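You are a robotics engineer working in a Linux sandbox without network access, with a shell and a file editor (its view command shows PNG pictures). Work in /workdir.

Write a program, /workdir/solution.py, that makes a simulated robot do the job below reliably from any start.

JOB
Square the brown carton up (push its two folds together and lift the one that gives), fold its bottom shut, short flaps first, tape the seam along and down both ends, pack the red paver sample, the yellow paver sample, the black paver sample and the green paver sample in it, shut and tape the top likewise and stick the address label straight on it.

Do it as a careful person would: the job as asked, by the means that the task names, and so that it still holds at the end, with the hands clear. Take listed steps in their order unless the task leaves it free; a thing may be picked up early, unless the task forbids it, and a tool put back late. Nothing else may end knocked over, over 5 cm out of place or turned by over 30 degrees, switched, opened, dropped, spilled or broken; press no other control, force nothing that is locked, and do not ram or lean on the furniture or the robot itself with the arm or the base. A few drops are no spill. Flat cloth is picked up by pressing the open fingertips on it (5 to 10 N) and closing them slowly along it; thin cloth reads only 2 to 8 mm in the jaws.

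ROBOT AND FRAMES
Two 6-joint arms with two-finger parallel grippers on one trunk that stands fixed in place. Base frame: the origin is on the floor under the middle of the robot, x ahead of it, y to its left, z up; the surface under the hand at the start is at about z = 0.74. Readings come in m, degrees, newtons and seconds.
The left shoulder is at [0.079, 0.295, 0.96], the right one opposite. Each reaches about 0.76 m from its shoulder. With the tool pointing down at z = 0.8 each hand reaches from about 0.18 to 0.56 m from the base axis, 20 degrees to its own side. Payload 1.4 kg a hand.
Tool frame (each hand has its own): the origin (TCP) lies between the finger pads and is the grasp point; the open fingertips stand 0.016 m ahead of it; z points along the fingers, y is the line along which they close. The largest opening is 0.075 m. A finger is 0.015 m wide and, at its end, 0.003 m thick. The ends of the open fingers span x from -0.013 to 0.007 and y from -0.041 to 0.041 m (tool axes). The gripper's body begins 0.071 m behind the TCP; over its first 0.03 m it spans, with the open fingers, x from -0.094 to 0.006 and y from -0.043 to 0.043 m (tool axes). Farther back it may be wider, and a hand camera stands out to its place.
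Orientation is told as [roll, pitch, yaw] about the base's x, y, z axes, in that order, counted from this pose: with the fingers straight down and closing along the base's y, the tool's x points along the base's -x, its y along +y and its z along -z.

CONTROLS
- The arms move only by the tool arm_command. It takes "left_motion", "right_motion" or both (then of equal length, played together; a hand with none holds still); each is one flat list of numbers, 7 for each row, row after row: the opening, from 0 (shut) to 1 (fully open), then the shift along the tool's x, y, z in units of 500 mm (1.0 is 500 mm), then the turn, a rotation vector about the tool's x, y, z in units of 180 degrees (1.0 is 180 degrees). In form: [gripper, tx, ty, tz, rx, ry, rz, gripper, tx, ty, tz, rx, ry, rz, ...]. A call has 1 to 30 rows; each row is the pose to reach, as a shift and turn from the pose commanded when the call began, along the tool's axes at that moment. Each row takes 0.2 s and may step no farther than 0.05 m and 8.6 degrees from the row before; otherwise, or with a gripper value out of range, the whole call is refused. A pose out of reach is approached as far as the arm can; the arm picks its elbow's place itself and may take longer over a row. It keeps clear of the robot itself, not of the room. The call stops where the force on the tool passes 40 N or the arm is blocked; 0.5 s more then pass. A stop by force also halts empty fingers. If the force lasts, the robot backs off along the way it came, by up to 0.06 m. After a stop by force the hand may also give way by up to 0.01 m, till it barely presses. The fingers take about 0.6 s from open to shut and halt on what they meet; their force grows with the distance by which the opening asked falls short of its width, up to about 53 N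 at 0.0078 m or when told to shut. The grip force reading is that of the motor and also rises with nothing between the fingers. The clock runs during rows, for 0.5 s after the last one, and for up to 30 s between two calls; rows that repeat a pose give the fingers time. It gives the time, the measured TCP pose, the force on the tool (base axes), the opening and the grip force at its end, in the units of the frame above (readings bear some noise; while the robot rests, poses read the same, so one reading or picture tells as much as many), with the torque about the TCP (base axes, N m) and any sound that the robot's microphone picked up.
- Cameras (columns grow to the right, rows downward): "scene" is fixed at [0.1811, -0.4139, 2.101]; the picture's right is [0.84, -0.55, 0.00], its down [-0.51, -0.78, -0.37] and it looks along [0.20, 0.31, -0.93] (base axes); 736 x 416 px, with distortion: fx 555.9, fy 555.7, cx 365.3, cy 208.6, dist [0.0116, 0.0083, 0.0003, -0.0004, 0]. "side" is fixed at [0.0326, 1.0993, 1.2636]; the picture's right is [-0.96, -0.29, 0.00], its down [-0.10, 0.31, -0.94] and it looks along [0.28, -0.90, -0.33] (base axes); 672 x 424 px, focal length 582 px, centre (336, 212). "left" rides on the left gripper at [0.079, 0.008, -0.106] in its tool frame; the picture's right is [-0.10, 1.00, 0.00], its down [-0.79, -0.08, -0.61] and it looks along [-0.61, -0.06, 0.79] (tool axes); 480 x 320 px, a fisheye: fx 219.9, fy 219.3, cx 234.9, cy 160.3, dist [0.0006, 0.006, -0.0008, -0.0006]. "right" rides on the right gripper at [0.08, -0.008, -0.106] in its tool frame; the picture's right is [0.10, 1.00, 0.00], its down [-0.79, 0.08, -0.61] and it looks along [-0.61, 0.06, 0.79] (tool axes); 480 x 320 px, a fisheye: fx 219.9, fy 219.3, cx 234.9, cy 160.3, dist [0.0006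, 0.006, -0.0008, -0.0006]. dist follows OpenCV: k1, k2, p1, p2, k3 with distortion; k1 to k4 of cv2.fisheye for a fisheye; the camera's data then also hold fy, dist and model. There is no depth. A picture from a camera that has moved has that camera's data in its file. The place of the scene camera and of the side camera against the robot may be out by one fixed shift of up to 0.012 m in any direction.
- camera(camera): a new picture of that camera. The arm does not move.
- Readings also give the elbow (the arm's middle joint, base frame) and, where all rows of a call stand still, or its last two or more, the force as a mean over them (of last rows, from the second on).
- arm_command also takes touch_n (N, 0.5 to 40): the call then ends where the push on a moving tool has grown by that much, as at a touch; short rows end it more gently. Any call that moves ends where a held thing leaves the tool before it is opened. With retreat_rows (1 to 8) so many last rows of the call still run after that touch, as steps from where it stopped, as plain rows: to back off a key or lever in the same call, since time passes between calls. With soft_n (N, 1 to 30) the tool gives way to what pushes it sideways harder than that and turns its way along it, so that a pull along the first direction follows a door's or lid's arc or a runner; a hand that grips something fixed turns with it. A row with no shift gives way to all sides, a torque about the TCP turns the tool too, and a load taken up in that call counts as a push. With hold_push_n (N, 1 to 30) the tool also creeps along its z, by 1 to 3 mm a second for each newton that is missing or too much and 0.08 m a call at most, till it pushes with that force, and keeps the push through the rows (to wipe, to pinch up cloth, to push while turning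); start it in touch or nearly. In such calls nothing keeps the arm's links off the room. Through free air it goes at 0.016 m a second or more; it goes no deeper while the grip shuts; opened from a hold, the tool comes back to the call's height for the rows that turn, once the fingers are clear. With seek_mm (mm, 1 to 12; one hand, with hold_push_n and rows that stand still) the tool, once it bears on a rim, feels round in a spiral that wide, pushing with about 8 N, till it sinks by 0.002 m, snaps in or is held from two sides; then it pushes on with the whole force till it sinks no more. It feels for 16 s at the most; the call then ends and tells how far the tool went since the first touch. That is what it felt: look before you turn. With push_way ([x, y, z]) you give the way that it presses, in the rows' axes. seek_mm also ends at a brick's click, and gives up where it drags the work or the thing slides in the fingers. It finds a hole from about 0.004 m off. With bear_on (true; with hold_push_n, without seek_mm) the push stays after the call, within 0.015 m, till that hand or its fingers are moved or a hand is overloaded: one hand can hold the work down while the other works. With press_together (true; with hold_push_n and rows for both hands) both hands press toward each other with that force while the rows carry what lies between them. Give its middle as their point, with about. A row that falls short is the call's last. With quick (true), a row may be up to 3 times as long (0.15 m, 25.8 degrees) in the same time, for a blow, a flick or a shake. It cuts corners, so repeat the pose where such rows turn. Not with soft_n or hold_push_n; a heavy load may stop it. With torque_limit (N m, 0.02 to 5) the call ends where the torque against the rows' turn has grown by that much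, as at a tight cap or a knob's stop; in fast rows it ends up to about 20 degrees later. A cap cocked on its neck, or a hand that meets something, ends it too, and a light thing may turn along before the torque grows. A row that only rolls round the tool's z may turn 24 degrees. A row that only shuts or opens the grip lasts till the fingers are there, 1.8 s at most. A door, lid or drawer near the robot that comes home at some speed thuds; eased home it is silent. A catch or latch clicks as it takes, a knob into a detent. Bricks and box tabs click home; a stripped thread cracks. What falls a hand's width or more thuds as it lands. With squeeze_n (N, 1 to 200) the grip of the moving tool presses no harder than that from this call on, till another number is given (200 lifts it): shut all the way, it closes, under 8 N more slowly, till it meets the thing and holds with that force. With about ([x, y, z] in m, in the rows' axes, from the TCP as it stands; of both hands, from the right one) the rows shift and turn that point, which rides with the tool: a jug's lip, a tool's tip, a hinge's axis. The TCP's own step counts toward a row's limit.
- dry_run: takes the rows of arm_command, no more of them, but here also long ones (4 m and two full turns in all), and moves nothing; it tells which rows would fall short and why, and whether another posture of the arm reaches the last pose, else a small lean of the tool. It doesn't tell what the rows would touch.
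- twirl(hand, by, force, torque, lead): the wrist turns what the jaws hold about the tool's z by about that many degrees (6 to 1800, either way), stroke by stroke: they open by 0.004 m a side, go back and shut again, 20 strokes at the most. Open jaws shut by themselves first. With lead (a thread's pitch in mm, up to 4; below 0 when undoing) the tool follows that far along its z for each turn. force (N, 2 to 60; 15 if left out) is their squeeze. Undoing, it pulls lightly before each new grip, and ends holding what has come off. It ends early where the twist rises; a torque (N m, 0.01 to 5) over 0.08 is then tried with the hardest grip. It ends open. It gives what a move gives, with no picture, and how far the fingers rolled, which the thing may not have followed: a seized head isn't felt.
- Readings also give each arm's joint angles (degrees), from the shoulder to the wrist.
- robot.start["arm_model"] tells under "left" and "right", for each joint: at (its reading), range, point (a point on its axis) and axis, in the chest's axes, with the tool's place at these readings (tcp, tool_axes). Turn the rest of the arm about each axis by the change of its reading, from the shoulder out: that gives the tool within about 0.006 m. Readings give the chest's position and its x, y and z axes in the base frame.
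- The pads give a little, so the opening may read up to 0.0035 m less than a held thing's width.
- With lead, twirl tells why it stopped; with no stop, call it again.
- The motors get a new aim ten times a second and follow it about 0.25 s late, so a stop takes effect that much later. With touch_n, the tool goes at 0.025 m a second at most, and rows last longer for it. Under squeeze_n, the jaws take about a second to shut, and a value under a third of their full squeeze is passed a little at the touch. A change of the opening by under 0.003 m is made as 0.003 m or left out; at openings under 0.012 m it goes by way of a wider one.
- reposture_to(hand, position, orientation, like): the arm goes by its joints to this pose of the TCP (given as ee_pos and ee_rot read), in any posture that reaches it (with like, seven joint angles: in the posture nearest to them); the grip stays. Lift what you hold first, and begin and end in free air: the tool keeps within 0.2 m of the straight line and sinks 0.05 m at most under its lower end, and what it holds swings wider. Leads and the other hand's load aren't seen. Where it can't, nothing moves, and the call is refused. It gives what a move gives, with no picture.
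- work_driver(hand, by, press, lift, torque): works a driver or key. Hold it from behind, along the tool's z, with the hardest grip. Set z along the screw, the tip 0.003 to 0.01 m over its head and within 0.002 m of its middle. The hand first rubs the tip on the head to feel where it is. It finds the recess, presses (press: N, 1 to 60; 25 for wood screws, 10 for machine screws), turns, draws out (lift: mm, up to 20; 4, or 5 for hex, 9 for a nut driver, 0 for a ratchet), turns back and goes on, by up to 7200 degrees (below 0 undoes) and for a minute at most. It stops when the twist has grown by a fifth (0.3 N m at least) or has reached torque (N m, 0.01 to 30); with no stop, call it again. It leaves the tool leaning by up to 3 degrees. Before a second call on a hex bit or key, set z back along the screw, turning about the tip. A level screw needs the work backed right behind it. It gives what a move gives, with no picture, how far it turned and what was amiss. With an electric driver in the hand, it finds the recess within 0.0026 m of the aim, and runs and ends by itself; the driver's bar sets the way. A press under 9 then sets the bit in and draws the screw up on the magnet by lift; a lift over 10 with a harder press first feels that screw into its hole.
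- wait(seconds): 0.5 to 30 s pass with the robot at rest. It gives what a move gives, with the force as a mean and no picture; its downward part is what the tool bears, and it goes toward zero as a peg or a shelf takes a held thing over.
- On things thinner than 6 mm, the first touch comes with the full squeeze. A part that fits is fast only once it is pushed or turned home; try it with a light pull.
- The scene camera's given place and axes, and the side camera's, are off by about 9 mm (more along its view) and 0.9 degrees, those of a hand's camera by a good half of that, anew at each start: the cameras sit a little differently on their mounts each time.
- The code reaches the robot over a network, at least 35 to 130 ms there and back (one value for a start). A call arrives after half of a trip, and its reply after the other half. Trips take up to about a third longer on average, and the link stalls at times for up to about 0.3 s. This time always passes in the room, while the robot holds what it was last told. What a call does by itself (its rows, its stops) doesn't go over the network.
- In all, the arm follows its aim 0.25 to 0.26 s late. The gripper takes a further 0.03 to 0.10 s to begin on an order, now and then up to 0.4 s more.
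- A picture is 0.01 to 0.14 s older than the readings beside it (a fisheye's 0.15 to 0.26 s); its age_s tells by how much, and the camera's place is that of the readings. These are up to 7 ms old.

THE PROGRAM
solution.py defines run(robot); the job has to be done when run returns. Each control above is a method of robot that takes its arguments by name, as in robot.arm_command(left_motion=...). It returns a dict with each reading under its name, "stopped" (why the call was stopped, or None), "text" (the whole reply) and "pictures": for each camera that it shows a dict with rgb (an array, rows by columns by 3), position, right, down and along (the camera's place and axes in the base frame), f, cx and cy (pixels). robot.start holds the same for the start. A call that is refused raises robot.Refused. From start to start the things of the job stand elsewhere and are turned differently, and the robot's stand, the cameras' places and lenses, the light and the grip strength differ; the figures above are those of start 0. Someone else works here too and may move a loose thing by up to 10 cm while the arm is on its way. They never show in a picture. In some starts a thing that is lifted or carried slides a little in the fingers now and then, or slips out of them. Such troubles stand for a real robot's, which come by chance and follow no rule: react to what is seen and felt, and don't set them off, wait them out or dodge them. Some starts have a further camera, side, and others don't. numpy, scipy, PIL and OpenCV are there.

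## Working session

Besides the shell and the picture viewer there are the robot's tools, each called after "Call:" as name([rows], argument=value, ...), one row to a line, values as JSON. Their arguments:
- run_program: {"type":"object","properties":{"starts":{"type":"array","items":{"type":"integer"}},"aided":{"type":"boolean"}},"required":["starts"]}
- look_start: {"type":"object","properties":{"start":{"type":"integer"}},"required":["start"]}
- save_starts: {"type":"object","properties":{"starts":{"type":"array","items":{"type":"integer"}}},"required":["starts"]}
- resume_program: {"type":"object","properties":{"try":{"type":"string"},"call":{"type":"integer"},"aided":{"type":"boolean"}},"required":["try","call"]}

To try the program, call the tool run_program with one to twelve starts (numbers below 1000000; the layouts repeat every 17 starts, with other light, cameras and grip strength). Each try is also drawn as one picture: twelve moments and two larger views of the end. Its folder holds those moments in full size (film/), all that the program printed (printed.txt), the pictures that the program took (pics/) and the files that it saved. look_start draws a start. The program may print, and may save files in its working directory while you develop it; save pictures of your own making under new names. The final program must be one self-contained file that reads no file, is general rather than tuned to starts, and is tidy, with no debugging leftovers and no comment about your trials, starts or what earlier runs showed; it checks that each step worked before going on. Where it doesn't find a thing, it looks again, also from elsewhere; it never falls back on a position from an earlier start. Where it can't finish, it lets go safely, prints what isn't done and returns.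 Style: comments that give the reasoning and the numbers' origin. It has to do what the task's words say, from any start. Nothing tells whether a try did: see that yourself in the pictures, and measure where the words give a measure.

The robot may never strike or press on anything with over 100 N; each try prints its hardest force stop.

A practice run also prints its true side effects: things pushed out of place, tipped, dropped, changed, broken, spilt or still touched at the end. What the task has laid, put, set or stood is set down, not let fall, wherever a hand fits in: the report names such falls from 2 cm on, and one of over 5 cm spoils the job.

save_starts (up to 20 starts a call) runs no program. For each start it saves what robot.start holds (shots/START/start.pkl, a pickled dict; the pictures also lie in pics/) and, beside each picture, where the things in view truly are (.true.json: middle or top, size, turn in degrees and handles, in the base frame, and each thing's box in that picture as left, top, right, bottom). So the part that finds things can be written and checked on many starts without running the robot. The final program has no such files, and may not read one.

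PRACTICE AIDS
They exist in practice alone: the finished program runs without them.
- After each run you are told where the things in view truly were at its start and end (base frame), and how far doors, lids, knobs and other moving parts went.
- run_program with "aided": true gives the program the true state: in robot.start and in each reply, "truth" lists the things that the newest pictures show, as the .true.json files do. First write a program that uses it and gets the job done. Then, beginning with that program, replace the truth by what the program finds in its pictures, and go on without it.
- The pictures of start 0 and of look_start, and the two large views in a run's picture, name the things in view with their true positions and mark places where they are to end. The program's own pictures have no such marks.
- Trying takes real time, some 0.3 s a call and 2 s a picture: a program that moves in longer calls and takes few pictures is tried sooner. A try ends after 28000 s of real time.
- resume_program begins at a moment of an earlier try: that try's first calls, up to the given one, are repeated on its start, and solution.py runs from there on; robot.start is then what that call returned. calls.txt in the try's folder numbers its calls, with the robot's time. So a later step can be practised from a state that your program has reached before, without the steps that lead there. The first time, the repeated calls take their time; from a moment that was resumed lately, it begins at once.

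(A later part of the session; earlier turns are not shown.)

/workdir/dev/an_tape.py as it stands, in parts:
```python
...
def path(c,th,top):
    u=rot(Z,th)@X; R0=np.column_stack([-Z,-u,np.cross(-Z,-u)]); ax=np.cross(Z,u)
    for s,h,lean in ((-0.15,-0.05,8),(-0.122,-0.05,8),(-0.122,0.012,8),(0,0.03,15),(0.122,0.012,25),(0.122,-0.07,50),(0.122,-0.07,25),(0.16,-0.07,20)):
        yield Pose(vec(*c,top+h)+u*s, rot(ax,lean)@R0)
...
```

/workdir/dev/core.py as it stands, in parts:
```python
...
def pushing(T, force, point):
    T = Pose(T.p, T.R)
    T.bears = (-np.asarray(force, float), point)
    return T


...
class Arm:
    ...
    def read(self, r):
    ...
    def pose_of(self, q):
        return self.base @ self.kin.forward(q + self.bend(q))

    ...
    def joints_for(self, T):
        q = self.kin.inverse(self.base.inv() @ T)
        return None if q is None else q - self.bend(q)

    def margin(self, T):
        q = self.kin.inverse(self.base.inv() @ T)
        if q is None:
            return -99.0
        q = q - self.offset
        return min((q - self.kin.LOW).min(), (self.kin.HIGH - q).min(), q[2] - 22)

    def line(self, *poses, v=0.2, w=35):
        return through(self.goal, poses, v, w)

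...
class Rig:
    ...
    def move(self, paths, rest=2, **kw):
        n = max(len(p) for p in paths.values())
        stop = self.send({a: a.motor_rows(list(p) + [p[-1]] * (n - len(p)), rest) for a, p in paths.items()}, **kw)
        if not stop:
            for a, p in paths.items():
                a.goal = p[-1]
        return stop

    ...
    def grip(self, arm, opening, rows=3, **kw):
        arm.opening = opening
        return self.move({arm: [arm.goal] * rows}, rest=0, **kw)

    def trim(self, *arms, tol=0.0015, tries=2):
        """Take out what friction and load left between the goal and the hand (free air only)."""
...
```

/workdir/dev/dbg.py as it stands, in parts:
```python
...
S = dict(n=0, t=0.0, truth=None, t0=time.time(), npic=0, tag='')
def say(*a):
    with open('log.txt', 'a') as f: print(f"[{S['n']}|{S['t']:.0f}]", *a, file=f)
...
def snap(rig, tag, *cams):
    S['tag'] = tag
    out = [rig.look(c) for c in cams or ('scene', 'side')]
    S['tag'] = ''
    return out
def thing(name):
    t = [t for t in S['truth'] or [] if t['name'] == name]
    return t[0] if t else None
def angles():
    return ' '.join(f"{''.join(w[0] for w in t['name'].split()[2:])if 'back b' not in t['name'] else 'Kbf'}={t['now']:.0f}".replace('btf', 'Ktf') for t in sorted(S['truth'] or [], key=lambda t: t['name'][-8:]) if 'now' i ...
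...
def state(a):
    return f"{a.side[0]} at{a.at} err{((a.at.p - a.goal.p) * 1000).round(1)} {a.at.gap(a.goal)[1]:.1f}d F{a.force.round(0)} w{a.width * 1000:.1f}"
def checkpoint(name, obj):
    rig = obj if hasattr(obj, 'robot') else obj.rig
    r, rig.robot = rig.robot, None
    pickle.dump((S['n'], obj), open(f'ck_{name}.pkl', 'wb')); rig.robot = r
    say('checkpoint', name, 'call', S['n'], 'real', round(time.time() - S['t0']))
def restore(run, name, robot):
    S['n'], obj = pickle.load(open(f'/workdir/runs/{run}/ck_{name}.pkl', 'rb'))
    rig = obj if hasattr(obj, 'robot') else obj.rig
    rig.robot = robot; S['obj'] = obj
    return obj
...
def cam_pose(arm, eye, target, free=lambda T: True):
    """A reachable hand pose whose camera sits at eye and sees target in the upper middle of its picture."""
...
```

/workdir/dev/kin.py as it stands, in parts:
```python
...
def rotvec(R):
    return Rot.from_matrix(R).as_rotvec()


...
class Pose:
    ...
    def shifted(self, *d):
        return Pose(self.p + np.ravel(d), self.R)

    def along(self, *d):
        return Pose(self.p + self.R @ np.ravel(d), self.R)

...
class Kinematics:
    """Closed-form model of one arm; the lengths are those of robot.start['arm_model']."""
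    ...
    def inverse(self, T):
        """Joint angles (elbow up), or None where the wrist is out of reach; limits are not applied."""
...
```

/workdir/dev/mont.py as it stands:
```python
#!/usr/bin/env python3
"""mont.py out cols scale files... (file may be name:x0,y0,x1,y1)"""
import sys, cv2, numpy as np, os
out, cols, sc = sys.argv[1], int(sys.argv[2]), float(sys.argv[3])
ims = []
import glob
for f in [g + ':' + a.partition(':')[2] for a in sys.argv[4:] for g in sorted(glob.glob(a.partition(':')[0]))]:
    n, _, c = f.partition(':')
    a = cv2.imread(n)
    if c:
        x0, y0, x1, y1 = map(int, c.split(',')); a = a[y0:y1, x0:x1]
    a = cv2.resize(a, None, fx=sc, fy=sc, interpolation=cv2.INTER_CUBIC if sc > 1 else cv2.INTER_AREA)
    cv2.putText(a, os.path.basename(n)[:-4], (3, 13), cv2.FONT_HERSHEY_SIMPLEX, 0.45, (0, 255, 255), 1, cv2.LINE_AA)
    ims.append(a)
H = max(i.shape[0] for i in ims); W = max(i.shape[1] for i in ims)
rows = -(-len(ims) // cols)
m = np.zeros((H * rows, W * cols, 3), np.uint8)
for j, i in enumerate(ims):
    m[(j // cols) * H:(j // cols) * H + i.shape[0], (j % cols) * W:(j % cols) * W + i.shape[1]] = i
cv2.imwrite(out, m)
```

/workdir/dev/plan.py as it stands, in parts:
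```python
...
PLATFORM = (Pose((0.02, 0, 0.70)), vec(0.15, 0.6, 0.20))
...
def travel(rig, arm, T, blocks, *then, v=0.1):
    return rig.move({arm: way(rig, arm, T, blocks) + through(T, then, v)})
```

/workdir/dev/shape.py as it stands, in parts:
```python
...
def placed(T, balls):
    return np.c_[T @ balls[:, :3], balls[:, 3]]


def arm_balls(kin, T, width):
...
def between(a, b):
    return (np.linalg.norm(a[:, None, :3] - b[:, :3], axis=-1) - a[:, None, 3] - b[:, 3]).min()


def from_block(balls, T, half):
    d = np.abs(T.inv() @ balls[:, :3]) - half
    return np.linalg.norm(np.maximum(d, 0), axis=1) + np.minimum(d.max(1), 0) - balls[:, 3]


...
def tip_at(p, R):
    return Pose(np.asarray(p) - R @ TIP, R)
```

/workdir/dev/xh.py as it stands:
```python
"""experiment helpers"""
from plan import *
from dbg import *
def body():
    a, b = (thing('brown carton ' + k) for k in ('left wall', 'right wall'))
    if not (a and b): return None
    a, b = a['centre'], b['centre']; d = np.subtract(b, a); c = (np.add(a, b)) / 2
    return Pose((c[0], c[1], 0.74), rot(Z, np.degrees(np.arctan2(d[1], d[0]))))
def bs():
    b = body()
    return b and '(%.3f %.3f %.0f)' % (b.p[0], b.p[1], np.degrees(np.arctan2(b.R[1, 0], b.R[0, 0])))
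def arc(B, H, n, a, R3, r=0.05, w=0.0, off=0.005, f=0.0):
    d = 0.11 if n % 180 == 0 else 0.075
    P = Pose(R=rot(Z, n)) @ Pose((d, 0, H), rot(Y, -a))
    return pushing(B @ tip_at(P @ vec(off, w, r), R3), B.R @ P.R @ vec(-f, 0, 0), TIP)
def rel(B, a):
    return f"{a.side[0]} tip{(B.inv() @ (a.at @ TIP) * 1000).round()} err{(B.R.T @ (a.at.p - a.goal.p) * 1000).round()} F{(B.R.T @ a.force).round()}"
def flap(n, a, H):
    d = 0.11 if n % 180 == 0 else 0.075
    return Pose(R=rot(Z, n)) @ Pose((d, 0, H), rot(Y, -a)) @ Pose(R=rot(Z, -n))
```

View /workdir/v/a.png

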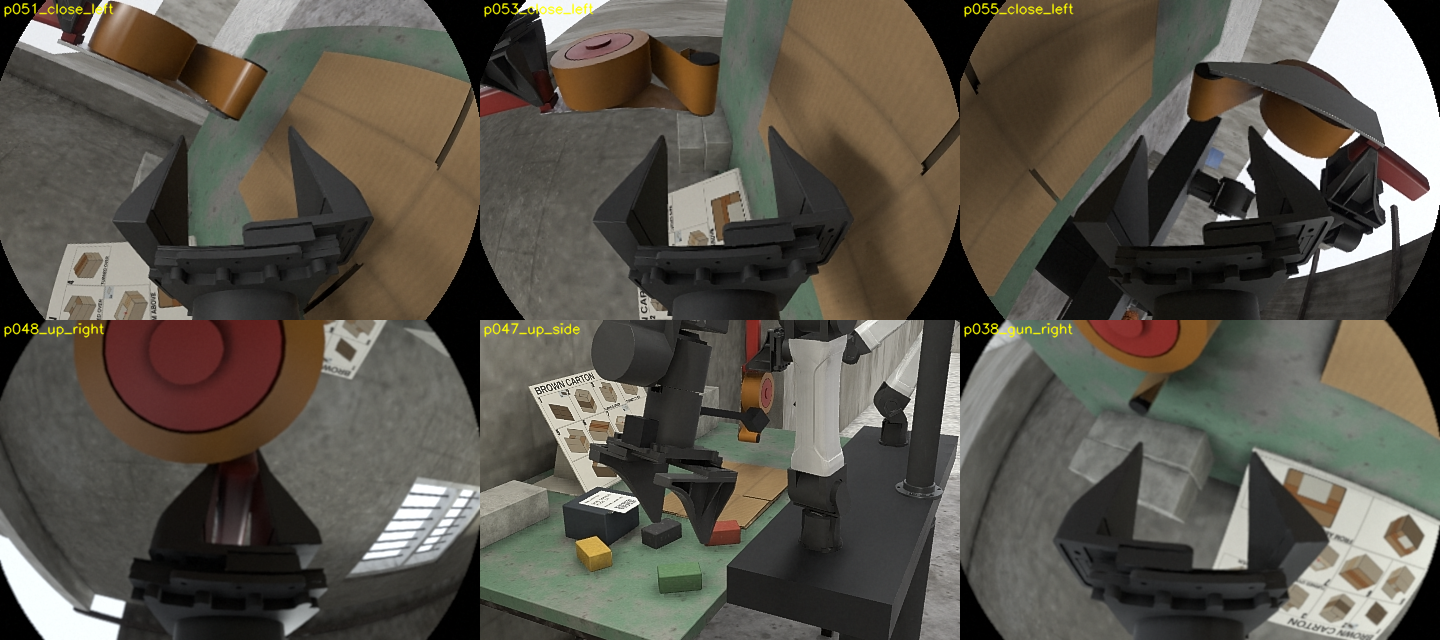

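```bash
cd /workdir; cat >> dev/xh.py <<'E'
GRIP_B = Pose((-0.178, 0.033, -0.004), rot(Y, -20) @ rot(Z, 180) @ DOWN)
GUN_UP = np.column_stack([-Z, X, -Y])
def gun_at(B, x, z, lean, fx=0, fz=0, y=0, grip=GRIP_B):
    return pushing(B @ Pose((x, y, z), rot(Y, -lean) @ GUN_UP) @ grip, B.R @ vec(fx, 0, fz), grip.inv().p)
def gun_rel(B, R, grip=GRIP_B):
    G = B.inv() @ R.at @ grip.inv(); w = np.degrees(rotvec(G.R @ GUN_UP.T))
    return f"roller{(G.p * 1000).round()} lean {-w[1]:.0f} roll {w[0]:.0f} yaw {w[2]:.0f} F{(B.R.T @ R.force).round()}"
def extra():
    return [{k: v for k, v in t.items() if k != 'box'} for t in S['truth'] or [] if 'tape' in t['name'] or 'strip' in t['name']]
E
cat > /tmp/t.py <<'E'
import sys; sys.path.insert(0,'/workdir/dev')
from xh import *
K=Kinematics('right'); B = Pose((0.383, -0.044, 0.74), rot(Z, -56)); H=0.175
for x,z,l in ((0.15,-0.045,5),(0.125,-0.045,5),(0.125,0.012,8),(0,0.012,15),(-0.125,0.012,35),(-0.125,-0.06,50),(-0.125,-0.06,20)):
    T=gun_at(B,x,H+z,l); print(K.inverse(T).round(), int(K.margin(T)), from_block(arm_balls(K,T,0.022),*PLATFORM).min().round(3))
G=Pose((0.5551,-0.4893,0.769),rot(Z,50.4)); print(K.inverse(G@GRIP_B).round())
E
python /tmp/t.py
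cat > solution.py <<'E'
import sys
sys.path.insert(0, '/workdir/dev')
from xh import *
@guarded
def run(robot):
    rig = restore('041_start9', 'both', robot); L, R = rig.arms
    B = Pose((0.383, -0.042, 0.74), rot(Z, -56)); H = 0.175
    blk = [(B @ Pose((0, 0, 0.09)), vec(0.115, 0.08, 0.09))]
    def see(tag, *cam):
        snap(rig, tag, *cam); say(tag, rel(B, L), gun_rel(B, R), angles(), bs())
    L.opening = 0.6; RS = aim(0, 45, 0)
    def straddle(y, z, fy=0, f=0): return pushing(B @ tip_at(vec(-0.07, y, H + 0.004 + z), RS), B.R @ vec(0, -fy, -f), TIP)
    rig.go(L, straddle(0.022, 0.085), straddle(0.022, 0.055), v=0.1)
    rig.go(L, straddle(0.018, 0.042, 1.5, 2), straddle(0.004, 0.025, 2.5, 6), straddle(0, 0.01, 1, 9), straddle(0, 0, 0, 12), v=0.04); see('shut', 'left')
    rig.move({R: R.line(R.goal.along(0, 0, -0.08), v=0.1), L: L.line(straddle(0, 0, 0, 16))}); see('alone', 'left')
    G = Pose((0.5551, -0.4893, 0.769), rot(Z, 50.4)); R.opening = 0.7
    travel(rig, R, (G @ GRIP_B).along(0, 0, -0.08), blk, G @ GRIP_B); rig.trim(R); R.bias *= 0
    rig.grip(R, 0, rows=5); say(state(R)); R.load = (0.4, GRIP_B.inv() @ vec(-0.12, 0.045, 0)); R.carried = placed(GRIP_B.inv(), GUN_BALLS)
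    rig.go(R, R.goal.shifted(0, 0, 0.1), v=0.08)
    travel(rig, R, gun_at(B, 0.16, H - 0.04, 3), blk); rig.trim(R); see('ready', 'side', 'scene', 'right'); say(extra())
    checkpoint('ready', rig)
    rig.go(R, gun_at(B, 0.127, H - 0.04, 3), gun_at(B, 0.125, H - 0.04, 3, fx=-4), v=0.04); see('touch', 'side', 'right'); say(extra())
    rig.go(R, gun_at(B, 0.125, H - 0.01, 3, fx=-4, fz=1), v=0.03); see('up', 'right'); say(extra())
    rig.go(R, gun_at(B, 0.122, H + 0.008, 6, fx=-4, fz=1), gun_at(B, 0.113, H + 0.014, 10, fx=-3, fz=-2), gun_at(B, 0.09, H + 0.012, 15, fx=-2, fz=-6), v=0.03); see('edge', 'side', 'right'); say(extra())
    rig.go(R, gun_at(B, 0.03, H + 0.012, 15, fx=-2, fz=-8), v=0.04); see('mid', 'side', 'scene', 'right'); say(extra())
    checkpoint('mid', rig)
E
```

```text
[  9.  -8. 122.  -3.  68. -14.] 53 0.057
[ 14. -10. 124.  -3.  72. -12.] 50 0.057
[ 16. -12. 113.  10.  76. -14.] 62 0.057
[ 49. -13. 114.   9. 109.  -9.] 60 0.057
[ 80.  13.  93.  13. 145. -12.] 33 0.057
[ 86.  28.  98.  -6. 154. -24.] 23 0.049
[ 73.   5. 114.  -3. 133.  -3.] 45 0.057
[-52.  63.  64.  58.  71.  76.]
```

Call:
resume_program(try="041_start9", call=200, aided=true)

```text
start 9: the program ran to its end; ended at 343 s after 29 calls; force stops 0; side effects: sample carton back bottom is still touched; sample carton front bottom is still touched; sc gun is still touched; picture: runs/042_start9/film.png
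truly, at the start (base frame, m): brown carton middle [0.41, -0.025, 0.742], turned -90.0 degrees; paver sample middle [0.312, 0.151, 0.757], turned -53.0 degrees; brown carton inside top [0.368, -0.025, 0.818], turned -90.0 degrees; paver sample middle [0.493, 0.338, 0.757], turned -121.0 degrees; paver sample middle [0.422, 0.204, 0.757], turned -15.0 degrees; paver sample middle [0.299, 0.344, 0.757], turned 126.0 degrees; address label middle [0.53, 0.22, 0.815], turned -90.0 degrees; brown carton left bottom flap middle [0.328, 0.01, 0.748], turned to 0.0 degrees (shut 90.0, open 0.0); brown carton front bottom flap middle [0.324, -0.025, 0.742], turned to 0.0 degrees (shut 90.0, open 0.0); brown carton back bottom flap middle [0.324, -0.175, 0.751], turned to 0.0 degrees (shut 90.0, open 0.0); brown carton left wall middle [0.41, 0.01, 0.748], turned to 2.0 degrees (shut 90.0, open 0.0); brown carton back wall middle [0.41, -0.175, 0.751], turned to 178.0 degrees (shut 90.0, open 0.0); brown carton left top flap middle [0.492, 0.01, 0.748], turned to 0.0 degrees (shut 90.0, open 0.0); brown carton front top flap middle [0.496, -0.025, 0.742], turned to 0.0 degrees (shut 90.0, open 0.0); label feeder middle [0.556, 0.22, 0.777], turned -90.0 degrees; brown carton back top flap middle [0.496, -0.175, 0.751], turned to 0.0 degrees (shut 90.0, open 0.0)
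truly, at the end (base frame, m): brown carton middle [0.317, -0.086, 0.864], turned -56.0 degrees; paver sample middle [0.312, 0.151, 0.757], turned -53.0 degrees; brown carton inside top [0.38, -0.043, 0.906], turned -56.0 degrees; paver sample middle [0.493, 0.338, 0.757], turned -121.0 degrees; paver sample middle [0.422, 0.204, 0.757], turned -15.0 degrees; paver sample middle [0.299, 0.344, 0.757], turned 126.0 degrees; address label middle [0.53, 0.22, 0.815], turned -90.0 degrees; brown carton left bottom flap middle [0.339, 0.015, 0.908], turned to 90.0 degrees (shut 90.0, open 0.0); red tape gun middle [0.4, -0.066, 1.074], turned -58.0 degrees; brown carton left wall middle [0.319, 0.047, 0.864], turned to 87.4 degrees (shut 90.0, open 0.0); brown carton front bottom flap middle [0.348, -0.064, 0.912], turned to 90.3 degrees (shut 90.0, open 0.0); brown carton back bottom flap middle [0.416, -0.026, 0.912], turned to 90.3 degrees (shut 90.0, open 0.0); brown carton back wall middle [0.447, -0.005, 0.864], turned to 92.6 degrees (shut 90.0, open 0.0); brown carton left top flap middle [0.319, 0.047, 0.781], turned to 0.0 degrees (shut 90.0, open 0.0); brown carton right bottom flap middle [0.425, -0.105, 0.908], turned to 90.0 degrees (shut 90.0, open 0.0); brown carton front top flap middle [0.318, -0.085, 0.778], turned to 1.9 degrees (shut 90.0, open 0.0)
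truly, parts that move: brown carton left bottom flap turns from 90 (shut) to 0 (open) degrees: 0 at the start, 0 to 91.3 on the way, 90 at the end; brown carton front bottom flap turns from 90 (shut) to 0 (open) degrees: 0 at the start, 0 to 90.3 on the way, 90.3 at the end; brown carton back bottom flap turns from 90 (shut) to 0 (open) degrees: 0 at the start, -7.2 to 90.3 on the way, 90.3 at the end; brown carton left wall turns from 90 (shut) to 0 (open) degrees: 2 at the start, 2 to 87.6 on the way, 87.4 at the end; brown carton back wall turns from 90 (shut) to 0 (open) degrees: 178 at the start, 92.4 to 178 on the way, 92.6 at the end; brown carton left top flap turns from 90 (shut) to 0 (open) degrees: 0 at the start, 0 to 0 on the way, 0 at the end; brown carton front top flap turns from 90 (shut) to 0 (open) degrees: 0 at the start, -0.9 to 2.4 on the way, 1.9 at the end; brown carton back top flap turns from 90 (shut) to 0 (open) degrees: 0 at the start, 0 to 0.8 on the way, 0.8 at the end
```

```bash
cd /workdir; d=$(ls -d runs/*|tail -1); cat $d/log.txt | cut -c1-300; rm v/a.png; python dev/mont.py v/a.png 4 0.8 "$d/p*_left.png" "$d/p*_right.png" "$d/p*_side.png:100,20,580,340" "$d/p*_scene.png:200,60,680,380"
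```

```text
[203|304] shut l tip[-76.   1. 176.] err[-6.  0. -2.] F[-3.  0. 14.] roller[  19. -152.   43.] lean 2 roll -36 yaw 5 F[ 0. -2. 13.] bw=93 lw=87 rw=87 lbf=90 fbf=90 rbf=90 Kbf=90 ltf=0 ftf=1 (0.383 -0.044 -56)
[205|306] alone l tip[-78.  -1. 175.] err[-7. -1. -4.] F[-2. -0. 17.] roller[  22. -195.  108.] lean 2 roll -35 yaw 6 F[0. 0. 1.] bw=93 lw=87 rw=87 lbf=90 fbf=90 Kbf=90 rbf=90 ltf=0 ftf=2 (0.382 -0.046 -56)
[210|318] r at(0.4175 -0.6083 0.7696 | 0.6 19.8 -129.8) err[ 1.2 -2.9  4.6] 0.7d F[-1.  0.  1.] w21.8
[217|330] ready l tip[-77.  -0. 175.] err[-7. -0. -4.] F[-1.  0. 18.] roller[158.  -1. 131.] lean 3 roll -1 yaw 0 F[ 2.  3. -2.] bw=93 lw=87 lbf=90 fbf=90 Kbf=90 rbf=90 ltf=0 ftf=2 None
[217|330] [{'name': 'red tape gun', 'centre': [0.495, -0.206, 1.017], 'size': [0.307, 0.125, 0.058], 'yaw': -73.0, 'tilt': 89, 'foot_top_z': [0.86, 1.173], 'handles': [[0.484, -0.187, 1.109]]}]
[217|330] checkpoint ready call 217 real 167
[218|333] ODD arm_command ['heard: rip']
[220|333] touch l tip[-77.  -0. 175.] err[-7. -0. -4.] F[-2. -1. 17.] roller[128.  -1. 132.] lean 3 roll -1 yaw -1 F[ 6.  2. -3.] bw=93 lw=87 lbf=90 fbf=90 Kbf=90 rbf=90 ltf=0 ftf=2 None
[220|333] [{'name': 'red tape gun', 'centre': [0.478, -0.183, 1.018], 'size': [0.307, 0.125, 0.058], 'yaw': -71.0, 'tilt': 89, 'foot_top_z': [0.861, 1.175], 'handles': [[0.467, -0.163, 1.11]]}]
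[221|335] ODD arm_command ['heard: rip']
[222|335] up l tip[-78.  -0. 175.] err[-7. -0. -4.] F[-3. -0. 17.] roller[127.  -3. 159.] lean 3 roll -1 yaw -1 F[ 4.  0. -7.] bw=93 lw=87 lbf=90 fbf=90 Kbf=90 rbf=90 ltf=0 ftf=2 None
[222|335] [{'name': 'red tape gun', 'centre': [0.477, -0.183, 1.045], 'size': [0.307, 0.125, 0.058], 'yaw': -77.0, 'tilt': 89, 'foot_top_z': [0.887, 1.202], 'handles': [[0.466, -0.163, 1.137]]}]
[223|339] ODD arm_command ['heard: rip, rip']
[225|339] edge l tip[-77.  -0. 175.] err[-7. -0. -4.] F[-1. -0. 17.] roller[ 72.  -3. 181.] lean 12 roll -1 yaw 2 F[3. 0. 3.] bw=93 lw=87 lbf=90 fbf=90 Kbf=90 rbf=90 ltf=0 ftf=2 None
[225|339] [{'name': 'red tape gun', 'centre': [0.433, -0.114, 1.074], 'size': [0.307, 0.125, 0.058], 'yaw': -58.0, 'tilt': 89, 'foot_top_z': [0.911, 1.238], 'handles': [[0.413, -0.083, 1.162]]}]
[226|342] ODD arm_command ['heard: rip, rip']
[229|342] mid l tip[-77.  -0. 175.] err[-7. -0. -4.] F[-2. -1. 17.] roller[ 14.  -3. 181.] lean 12 roll -1 yaw 1 F[ 1. -2.  0.] bw=93 lw=87 lbf=90 fbf=90 Kbf=90 rbf=90 ltf=0 ftf=2 None
[229|342] [{'name': 'red tape gun', 'centre': [0.4, -0.066, 1.074], 'size': [0.307, 0.125, 0.058], 'yaw': -58.0, 'tilt': 90, 'foot_top_z': [0.911, 1.238], 'handles': [[0.38, -0.034, 1.162]]}]
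[229|342] checkpoint mid call 229 real 220
[229|342] end real 220
```

View /workdir/v/a.png

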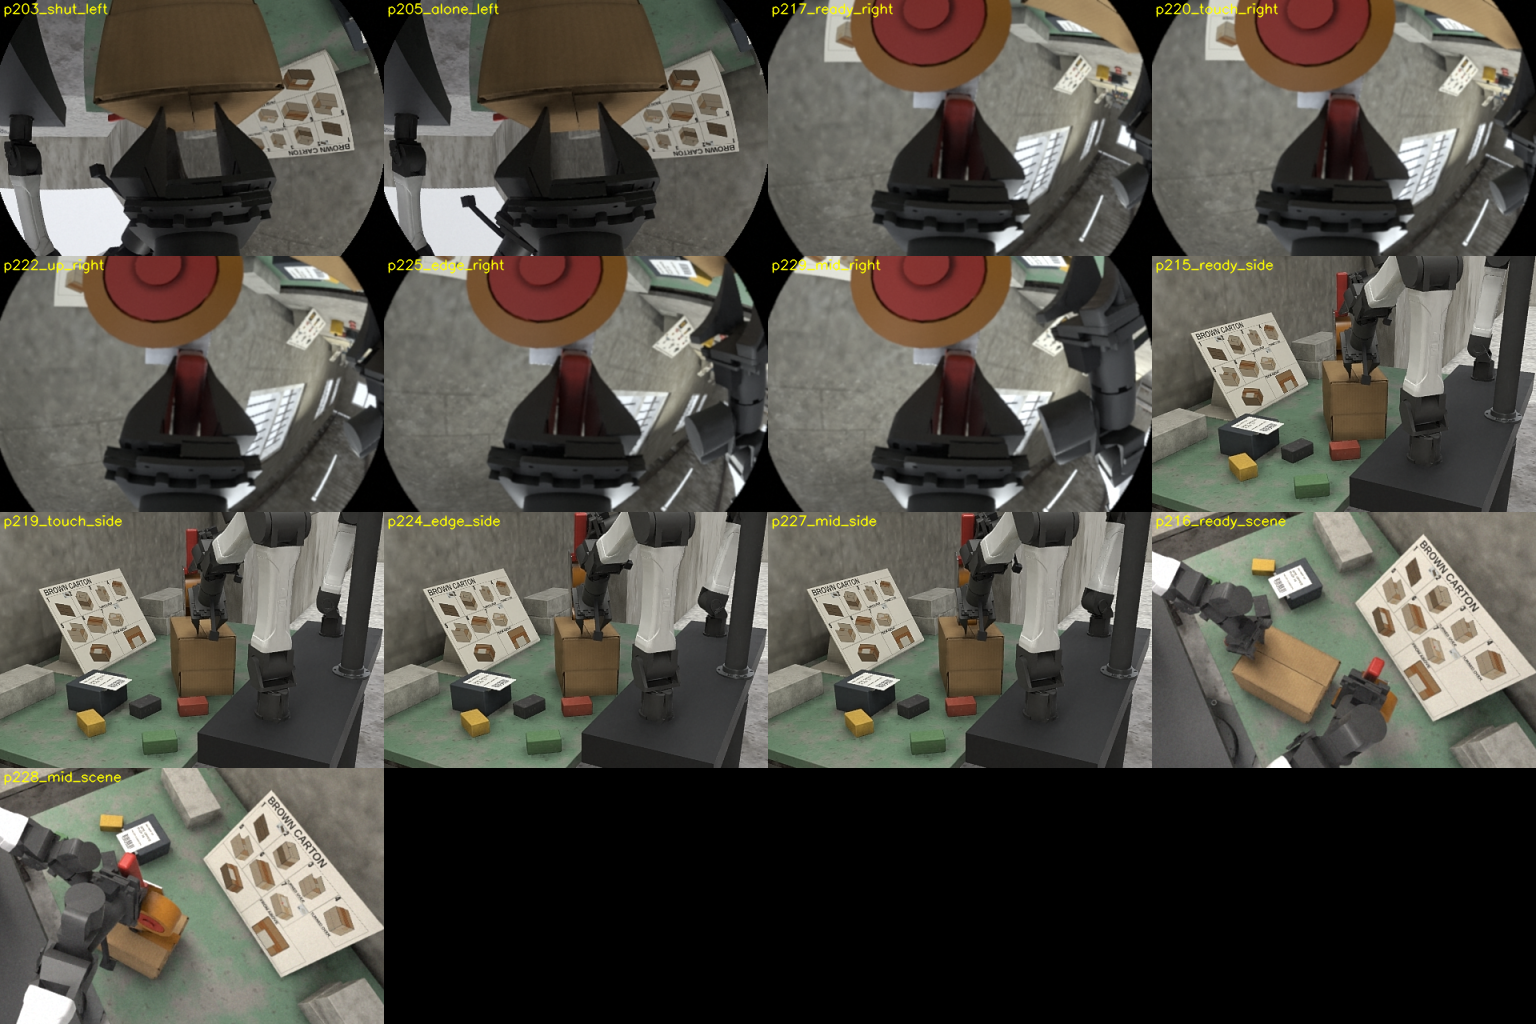

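```bash
cd /workdir
cat > solution.py <<'E'
import sys
sys.path.insert(0, '/workdir/dev')
from xh import *
@guarded
def run(robot):
    rig = restore('042_start9', 'mid', robot); L, R = rig.arms
    B = Pose((0.383, -0.044, 0.74), rot(Z, -56)); H = 0.171
    blk = [(B @ Pose((0, 0, 0.09)), vec(0.115, 0.08, 0.09))]
    def see(tag, *cam):
        snap(rig, tag, *cam); say(tag, gun_rel(B, R), angles(), bs(), thing('brown carton') and thing('brown carton')['centre'])
    rig.go(L, Pose(L.goal.p, L.goal.R), L.goal.along(0, 0, -0.05), v=0.08); see('left', 'left')
    T = cam_pose(L, vec(0.46, 0.25, 1.0), vec(0.33, 0.04, 0.9), lambda T: T.p[2] > 0.88 and T.p[1] > 0.15)
    travel(rig, L, T, blk); see('view', 'left')
    g = lambda *a, **k: gun_at(B, *a, **k)
    rig.go(R, g(-0.05, H + 0.012, 25, fx=-0.5, fz=-6), g(-0.105, H + 0.012, 40, fx=-0.5, fz=-5), v=0.04); see('end', 'left')
    rig.go(R, g(-0.12, H + 0.011, 45, fz=-1), g(-0.128, H, 48, fx=-0.3), g(-0.128, H - 0.02, 48, fz=-0.5), v=0.025); see('over', 'left')
    rig.go(R, g(-0.128, H - 0.055, 48, fz=-0.5), v=0.025); see('down', 'left', 'side')
    checkpoint('down', rig)
    for l, x in ((35, -0.129), (25, -0.133), (15, -0.138), (5, -0.142)):
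        rig.go(R, g(x, H - 0.055, l, fz=-0.5), v=0.025, w=10); see('cut%d' % l, 'left')
    rig.go(R, g(-0.17, H - 0.06, 10), v=0.025); see('off', 'left', 'side'); say(extra())
E
```

```text
(no output)
```

Call:
resume_program(try="042_start9", call=229, aided=true)

```text
start 9: the program ran to its end; ended at 346 s after 2 calls; force stops 0; side effects: sc gun is still touched; picture: runs/043_start9/film.png
truly, at the start (base frame, m): brown carton middle [0.41, -0.025, 0.742], turned -90.0 degrees; paver sample middle [0.312, 0.151, 0.757], turned -53.0 degrees; brown carton inside top [0.368, -0.025, 0.818], turned -90.0 degrees; paver sample middle [0.493, 0.338, 0.757], turned -121.0 degrees; paver sample middle [0.422, 0.204, 0.757], turned -15.0 degrees; paver sample middle [0.299, 0.344, 0.757], turned 126.0 degrees; address label middle [0.53, 0.22, 0.815], turned -90.0 degrees; brown carton left bottom flap middle [0.328, 0.01, 0.748], turned to 0.0 degrees (shut 90.0, open 0.0); brown carton front bottom flap middle [0.324, -0.025, 0.742], turned to 0.0 degrees (shut 90.0, open 0.0); brown carton back bottom flap middle [0.324, -0.175, 0.751], turned to 0.0 degrees (shut 90.0, open 0.0); brown carton left wall middle [0.41, 0.01, 0.748], turned to 2.0 degrees (shut 90.0, open 0.0); brown carton back wall middle [0.41, -0.175, 0.751], turned to 178.0 degrees (shut 90.0, open 0.0); brown carton left top flap middle [0.492, 0.01, 0.748], turned to 0.0 degrees (shut 90.0, open 0.0); brown carton front top flap middle [0.496, -0.025, 0.742], turned to 0.0 degrees (shut 90.0, open 0.0); label feeder middle [0.556, 0.22, 0.777], turned -90.0 degrees; brown carton back top flap middle [0.496, -0.175, 0.751], turned to 0.0 degrees (shut 90.0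, open 0.0)
truly, at the end (base frame, m): brown carton middle [0.317, -0.086, 0.864], turned -56.0 degrees; paver sample middle [0.312, 0.151, 0.757], turned -53.0 degrees; brown carton inside top [0.38, -0.042, 0.906], turned -56.0 degrees; paver sample middle [0.493, 0.338, 0.757], turned -121.0 degrees; paver sample middle [0.422, 0.204, 0.757], turned -15.0 degrees; paver sample middle [0.299, 0.344, 0.757], turned 126.0 degrees; address label middle [0.53, 0.22, 0.815], turned -90.0 degrees; red tape gun middle [0.401, -0.065, 1.074], turned -58.0 degrees; brown carton left bottom flap middle [0.339, 0.015, 0.908], turned to 90.0 degrees (shut 90.0, open 0.0); brown carton left wall middle [0.319, 0.047, 0.864], turned to 87.4 degrees (shut 90.0, open 0.0); brown carton front bottom flap middle [0.348, -0.064, 0.912], turned to 90.3 degrees (shut 90.0, open 0.0); brown carton back bottom flap middle [0.416, -0.026, 0.912], turned to 90.3 degrees (shut 90.0, open 0.0); brown carton back wall middle [0.447, -0.004, 0.864], turned to 92.6 degrees (shut 90.0, open 0.0); brown carton left top flap middle [0.319, 0.047, 0.782], turned to 0.0 degrees (shut 90.0, open 0.0); brown carton right bottom flap middle [0.425, -0.105, 0.908], turned to 90.0 degrees (shut 90.0, open 0.0); brown carton front top flap middle [0.318, -0.085, 0.778], turned to 1.8 degrees (shut 90.0, open 0.0)
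truly, parts that move: brown carton left bottom flap turns from 90 (shut) to 0 (open) degrees: 0 at the start, 0 to 90 on the way, 90 at the end; brown carton front bottom flap turns from 90 (shut) to 0 (open) degrees: 0 at the start, 0 to 90.3 on the way, 90.3 at the end; brown carton back bottom flap turns from 90 (shut) to 0 (open) degrees: 0 at the start, 0 to 90.3 on the way, 90.3 at the end; brown carton left wall turns from 90 (shut) to 0 (open) degrees: 2 at the start, 2 to 87.4 on the way, 87.4 at the end; brown carton back wall turns from 90 (shut) to 0 (open) degrees: 178 at the start, 92.6 to 178 on the way, 92.6 at the end; brown carton left top flap turns from 90 (shut) to 0 (open) degrees: 0 at the start, 0 to 0 on the way, 0 at the end; brown carton front top flap turns from 90 (shut) to 0 (open) degrees: 0 at the start, 0 to 2.4 on the way, 1.8 at the end; brown carton back top flap turns from 90 (shut) to 0 (open) degrees: 0 at the start, 0 to 0.8 on the way, 0.8 at the end
 self.R.T + self.p
           ~~~~~~~~~~~~~~~~~~~~~^~~~~~~~~~
ValueError: matmul: Input operand 0 does not have enough dimensions (has 0, gufunc core with signature (n?,k),(k,m?)->(n?,m?) requires 1)
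```

```bash
cd /workdir; d=$(ls -d runs/*|tail -1); cat $d/log.txt | cut -c1-300; rm v/a.png; python dev/mont.py v/a.png 4 0.8 "$d/p*_left.png" "$d/p*_side.png:100,20,580,340"
```

```text
[231|346] left roller[ 12.  -2. 181.] lean 12 roll -1 yaw 1 F[ 1. -2.  2.] bw=93 lw=87 lbf=90 fbf=90 Kbf=90 rbf=90 ltf=0 ftf=2 None [0.317, -0.086, 0.864]
[231|346] ", line 74, in travel
    return rig.move({arm: way(rig, arm, T, blocks) + through(T, then, v)})
                          ~~~^^^^^^^^^^^^^^^^^^^^^
  File "/workdir/dev/plan.py", line 68, in way
    for q in route(arm, T, blocks + [PLATFORM], other):
             ~~~~~^^^^^^^^^^^^^^^^^^^^^^^^^^^^^^^^^^^^
  File "/workdir/dev/plan.py", line 31, in route
    q0, q1 = arm.joints_for(arm.goal), arm.joints_for(T)
                                       ~~~~~~~~~~~~~~^^^
  File "/workdir/dev/core.py", line 93, in joints_for
    q = self.kin.inverse(self.base.inv() @ T)
                         ~~~~~~~~~~~~~~~~^~~
  File "/workdir/dev/kin.py", line 58, in __matmul__
    return np.asarray(o, float) @ self.R.T + self.p
           ~~~~~~~~~~~~~~~~~~~~~^~~~~~~~~~
ValueError: matmul: Input operand 0 does not have enough dimensions (has 0, gufunc core with signature (n?,k),(k,m?)->(n?,m?) requires 1)

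[231|346] checkpoint crash call 231 real 126
[231|346] end real 126
```

View /workdir/v/a.png

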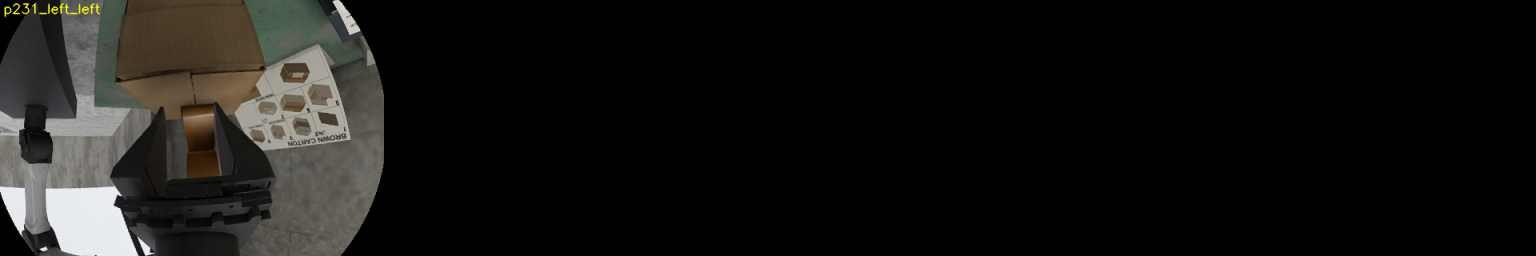

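```bash
cd /workdir; cat > /tmp/t.py <<'E'
import sys; sys.path.insert(0,'/workdir/dev')
from xh import *
n,rig=pickle.load(open('runs/042_start9/ck_mid.pkl','rb')); L,R=rig.arms
B = Pose((0.383, -0.044, 0.74), rot(Z, -56)); H=0.171
tg=B@vec(-0.12,0,0.14)
gun=np.r_[placed(gun_at(B,-0.128,H-0.055,48)@GRIP_B.inv(),GUN_BALLS),arm_balls(R.kin,gun_at(B,-0.128,H-0.055,48),0.02)]
for eye in [(x,y,z) for x in (0.36,0.42,0.48,0.54) for y in (0.18,0.25,0.32) for z in (0.9,0.97,1.04)]:
    T=cam_pose(L,vec(*eye),tg,lambda T:T.p[2]>0.86)
    if T: print(eye,T,L.joints_for(T).round(),round(between(arm_balls(L.kin,T,0.045),gun),3))
E
python /tmp/t.py
```

```text
(0.36, 0.18, 0.9) (0.3191 0.0386 0.8913 | -47.4 -39.4 -66.1) [ 26.  38.  86.  73.  32. -65.] -0.02
(0.36, 0.18, 0.97) (0.3409 0.0443 0.9157 | -38.8 -22.1 -61.3) [ 28.  38.  75.  77.  46. -43.] -0.008
(0.36, 0.18, 1.04) (0.3521 0.1192 0.9060 | -13.6 55.2 47.7) [ 6. 41. 94. 74. 38. 49.] 0.016
(0.36, 0.25, 0.9) (0.3335 0.1050 0.9000 | -39.5 -48.0 -66.1) [ 15.  29.  99.  70.  32. -76.] -0.005
(0.36, 0.25, 0.97) (0.3271 0.1422 0.8751 | 64.4 73.3 146.1) [ -2.  53. 113.  74.  13.  48.] 0.031
(0.36, 0.25, 1.04) (0.3401 0.1677 0.9194 | 14.9 67.9 93.8) [ -6.  37. 110.  74.  28.  55.] 0.037
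(0.36, 0.32, 0.9) (0.3393 0.1741 0.9046 | -27.1 -54.5 -73.3) [  2.  24. 105.  74.  33. -95.] 0.042
(0.36, 0.32, 0.97) (0.3399 0.1775 0.9381 | -18.9 -41.3 -79.5) [  8.  16. 100.  75.  46. -81.] 0.035
(0.36, 0.32, 1.04) (0.3388 0.1877 0.9786 | -4.4 -31.5 -92.4) [ 12.   7.  98.  77.  58. -80.] 0.04
(0.42, 0.18, 0.9) (0.3261 0.0664 0.8979 | -9.0 -55.0 -119.6) [  24.   34.   88.   83.   37. -111.] -0.018
(0.42, 0.18, 0.97) (0.3239 0.1152 0.8790 | 67.8 37.5 140.4) [  4.  45. 110.  77.  27.  88.] 0.005
(0.42, 0.18, 1.04) (0.3499 0.1132 0.9288 | 54.9 49.1 131.3) [  4.  36. 106.  76.  27.  88.] 0.002
(0.42, 0.25, 0.9) (0.3512 0.1197 0.9026 | -9.7 -56.8 -107.3) [  13.   31.   93.   81.   35. -111.] 0.017
(0.42, 0.25, 0.97) (0.3539 0.1247 0.9294 | -5.6 -40.0 -110.4) [ 18.  22.  92.  77.  50. -96.] 0.015
(0.42, 0.25, 1.04) (0.3580 0.1381 0.9668 | 5.4 -26.6 -121.3) [ 22.  13.  93.  75.  62. -96.] 0.022
(0.42, 0.32, 0.97) (0.3653 0.1863 0.9408 | 6.9 -45.0 -115.6) [   5.   17.   99.   78.   45. -111.] 0.047
(0.42, 0.32, 1.04) (0.3613 0.2097 0.9618 | 73.4 32.0 174.2) [-16.  24. 121.  79.  19. 106.] 0.06
```

```bash
cd /workdir; python - <<'E'
s = open('solution.py').read()
s = s.replace("T = cam_pose(L, vec(0.46, 0.25, 1.0), vec(0.33, 0.04, 0.9), lambda T: T.p[2] > 0.88 and T.p[1] > 0.15)", "T = L.pose_of(vec(-5, 22, 92, 78, 42, -105))").replace("; see('left', 'left')", "")
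open('solution.py', 'w').write(s)
E
```

```text
(no output)
```

Call:
resume_program(try="042_start9", call=229, aided=true)

```text
start 9: the program ran to its end; ended at 376 s after 21 calls; force stops 0; side effects: sc gun is still touched; picture: runs/044_start9/film.png
truly, at the start (base frame, m): brown carton middle [0.41, -0.025, 0.742], turned -90.0 degrees; paver sample middle [0.312, 0.151, 0.757], turned -53.0 degrees; brown carton inside top [0.368, -0.025, 0.818], turned -90.0 degrees; paver sample middle [0.493, 0.338, 0.757], turned -121.0 degrees; paver sample middle [0.422, 0.204, 0.757], turned -15.0 degrees; paver sample middle [0.299, 0.344, 0.757], turned 126.0 degrees; address label middle [0.53, 0.22, 0.815], turned -90.0 degrees; brown carton left bottom flap middle [0.328, 0.01, 0.748], turned to 0.0 degrees (shut 90.0, open 0.0); brown carton front bottom flap middle [0.324, -0.025, 0.742], turned to 0.0 degrees (shut 90.0, open 0.0); brown carton back bottom flap middle [0.324, -0.175, 0.751], turned to 0.0 degrees (shut 90.0, open 0.0); brown carton left wall middle [0.41, 0.01, 0.748], turned to 2.0 degrees (shut 90.0, open 0.0); brown carton back wall middle [0.41, -0.175, 0.751], turned to 178.0 degrees (shut 90.0, open 0.0); brown carton left top flap middle [0.492, 0.01, 0.748], turned to 0.0 degrees (shut 90.0, open 0.0); brown carton front top flap middle [0.496, -0.025, 0.742], turned to 0.0 degrees (shut 90.0, open 0.0); label feeder middle [0.556, 0.22, 0.777], turned -90.0 degrees; brown carton back top flap middle [0.496, -0.175, 0.751], turned to 0.0 degrees (shut 90.0, open 0.0)
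truly, at the end (base frame, m): brown carton middle [0.326, -0.099, 0.864], turned -55.0 degrees; paver sample middle [0.312, 0.151, 0.757], turned -53.0 degrees; brown carton inside top [0.389, -0.055, 0.906], turned -55.0 degrees; paver sample middle [0.493, 0.338, 0.757], turned -121.0 degrees; paver sample middle [0.422, 0.204, 0.757], turned -15.0 degrees; paver sample middle [0.299, 0.344, 0.757], turned 126.0 degrees; address label middle [0.53, 0.22, 0.815], turned -90.0 degrees; red tape gun middle [0.3, 0.078, 0.996], turned -60.0 degrees; brown carton left bottom flap middle [0.347, 0.002, 0.908], turned to 89.9 degrees (shut 90.0, open 0.0); brown carton left wall middle [0.327, 0.034, 0.864], turned to 87.4 degrees (shut 90.0, open 0.0); brown carton front bottom flap middle [0.357, -0.077, 0.912], turned to 90.3 degrees (shut 90.0, open 0.0); brown carton back bottom flap middle [0.424, -0.038, 0.912], turned to 90.2 degrees (shut 90.0, open 0.0); label feeder middle [0.556, 0.22, 0.777], turned -90.0 degrees; brown carton left top flap middle [0.327, 0.034, 0.782], turned to 0.0 degrees (shut 90.0, open 0.0); brown carton back wall middle [0.455, -0.016, 0.864], turned to 92.6 degrees (shut 90.0, open 0.0); brown carton right bottom flap middle [0.434, -0.117, 0.908], turned to 89.9 degrees (shut 90.0, open 0.0)
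truly, parts that move: brown carton left bottom flap turns from 90 (shut) to 0 (open) degrees: 0 at the start, 0 to 90 on the way, 89.9 at the end; brown carton front bottom flap turns from 90 (shut) to 0 (open) degrees: 0 at the start, 0 to 90.3 on the way, 90.3 at the end; brown carton back bottom flap turns from 90 (shut) to 0 (open) degrees: 0 at the start, 0 to 90.3 on the way, 90.2 at the end; brown carton left wall turns from 90 (shut) to 0 (open) degrees: 2 at the start, 2 to 87.4 on the way, 87.4 at the end; brown carton back wall turns from 90 (shut) to 0 (open) degrees: 178 at the start, 92.6 to 178 on the way, 92.6 at the end; brown carton left top flap turns from 90 (shut) to 0 (open) degrees: 0 at the start, 0 to 0 on the way, 0 at the end; brown carton front top flap turns from 90 (shut) to 0 (open) degrees: 0 at the start, 0 to 1.9 on the way, 1.8 at the end; brown carton back top flap turns from 90 (shut) to 0 (open) degrees: 0 at the start, 0 to 1.1 on the way, 1.1 at the end
```

```bash
cd /workdir; d=$(ls -d runs/*|tail -1); cat $d/log.txt | cut -c1-300; rm v/a.png; python dev/mont.py v/a.png 4 0.8 "$d/p*_left.png" "$d/p*_side.png:100,20,580,340"
```

```text
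[232|349] view roller[ 12.  -2. 181.] lean 12 roll -1 yaw 1 F[ 0. -1.  2.] bw=93 lw=87 Kbf=90 fbf=90 rbf=90 lbf=90 ltf=0 None [0.317, -0.086, 0.864]
[233|355] ODD arm_command ['heard: rip, rip, rip, rip']
[234|355] end roller[-103.   -2.  183.] lean 40 roll -0 yaw 0 F[ 2. -1.  1.] bw=93 lw=87 lbf=90 fbf=90 Kbf=90 ltf=0 Ktf=1 None [0.317, -0.086, 0.864]
[236|360] over roller[-130.    1.  153.] lean 47 roll 0 yaw 0 F[ 1. -1. -3.] bw=93 lw=87 lbf=90 Kbf=90 fbf=90 ltf=0 Ktf=1 None [0.318, -0.088, 0.864]
[239|362] down roller[-129.    0.  117.] lean 47 roll -0 yaw 0 F[ 0. -1. -4.] bw=93 lw=87 lbf=90 fbf=90 Kbf=90 rbf=90 ltf=0 Ktf=1 None [0.318, -0.088, 0.864]
[239|362] checkpoint down call 239 real 62
[241|365] cut35 roller[-132.   -4.  105.] lean 35 roll -1 yaw 1 F[-2.  2. -4.] bw=93 lw=87 lbf=90 fbf=90 Kbf=90 rbf=90 ltf=0 Ktf=1 None [0.318, -0.088, 0.864]
[243|368] cut25 roller[-137.   -4.  107.] lean 25 roll -1 yaw 1 F[-2.  2. -4.] bw=93 lw=87 lbf=90 fbf=90 Kbf=90 rbf=90 ltf=0 Ktf=1 None [0.318, -0.088, 0.864]
[245|370] cut15 roller[-150.    2.  114.] lean 14 roll 0 yaw 1 F[-4.  2. -3.] bw=93 lw=87 lbf=90 fbf=90 Kbf=90 rbf=90 ltf=0 None [0.318, -0.088, 0.864]
[247|372] cut5 roller[-154.    4.  119.] lean 4 roll 1 yaw 1 F[-4.  3. -2.] bw=93 lw=87 lbf=90 fbf=90 Kbf=90 rbf=90 ltf=0 None [0.326, -0.099, 0.864]
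[248|375] ODD arm_command ['heard: snap']
[250|375] off roller[-166.   -5.  106.] lean 11 roll -1 yaw 0 F[ 4. -3. -6.] bw=93 lw=87 lbf=90 fbf=90 Kbf=90 rbf=90 ltf=0 None [0.326, -0.099, 0.864]
[250|375] [{'name': 'red tape gun', 'centre': [0.3, 0.078, 0.996], 'size': [0.307, 0.125, 0.058], 'yaw': -60.0, 'tilt': 89, 'foot_top_z': [0.834, 1.159], 'handles': [[0.282, 0.107, 1.085]]}]
[250|375] end real 104
```

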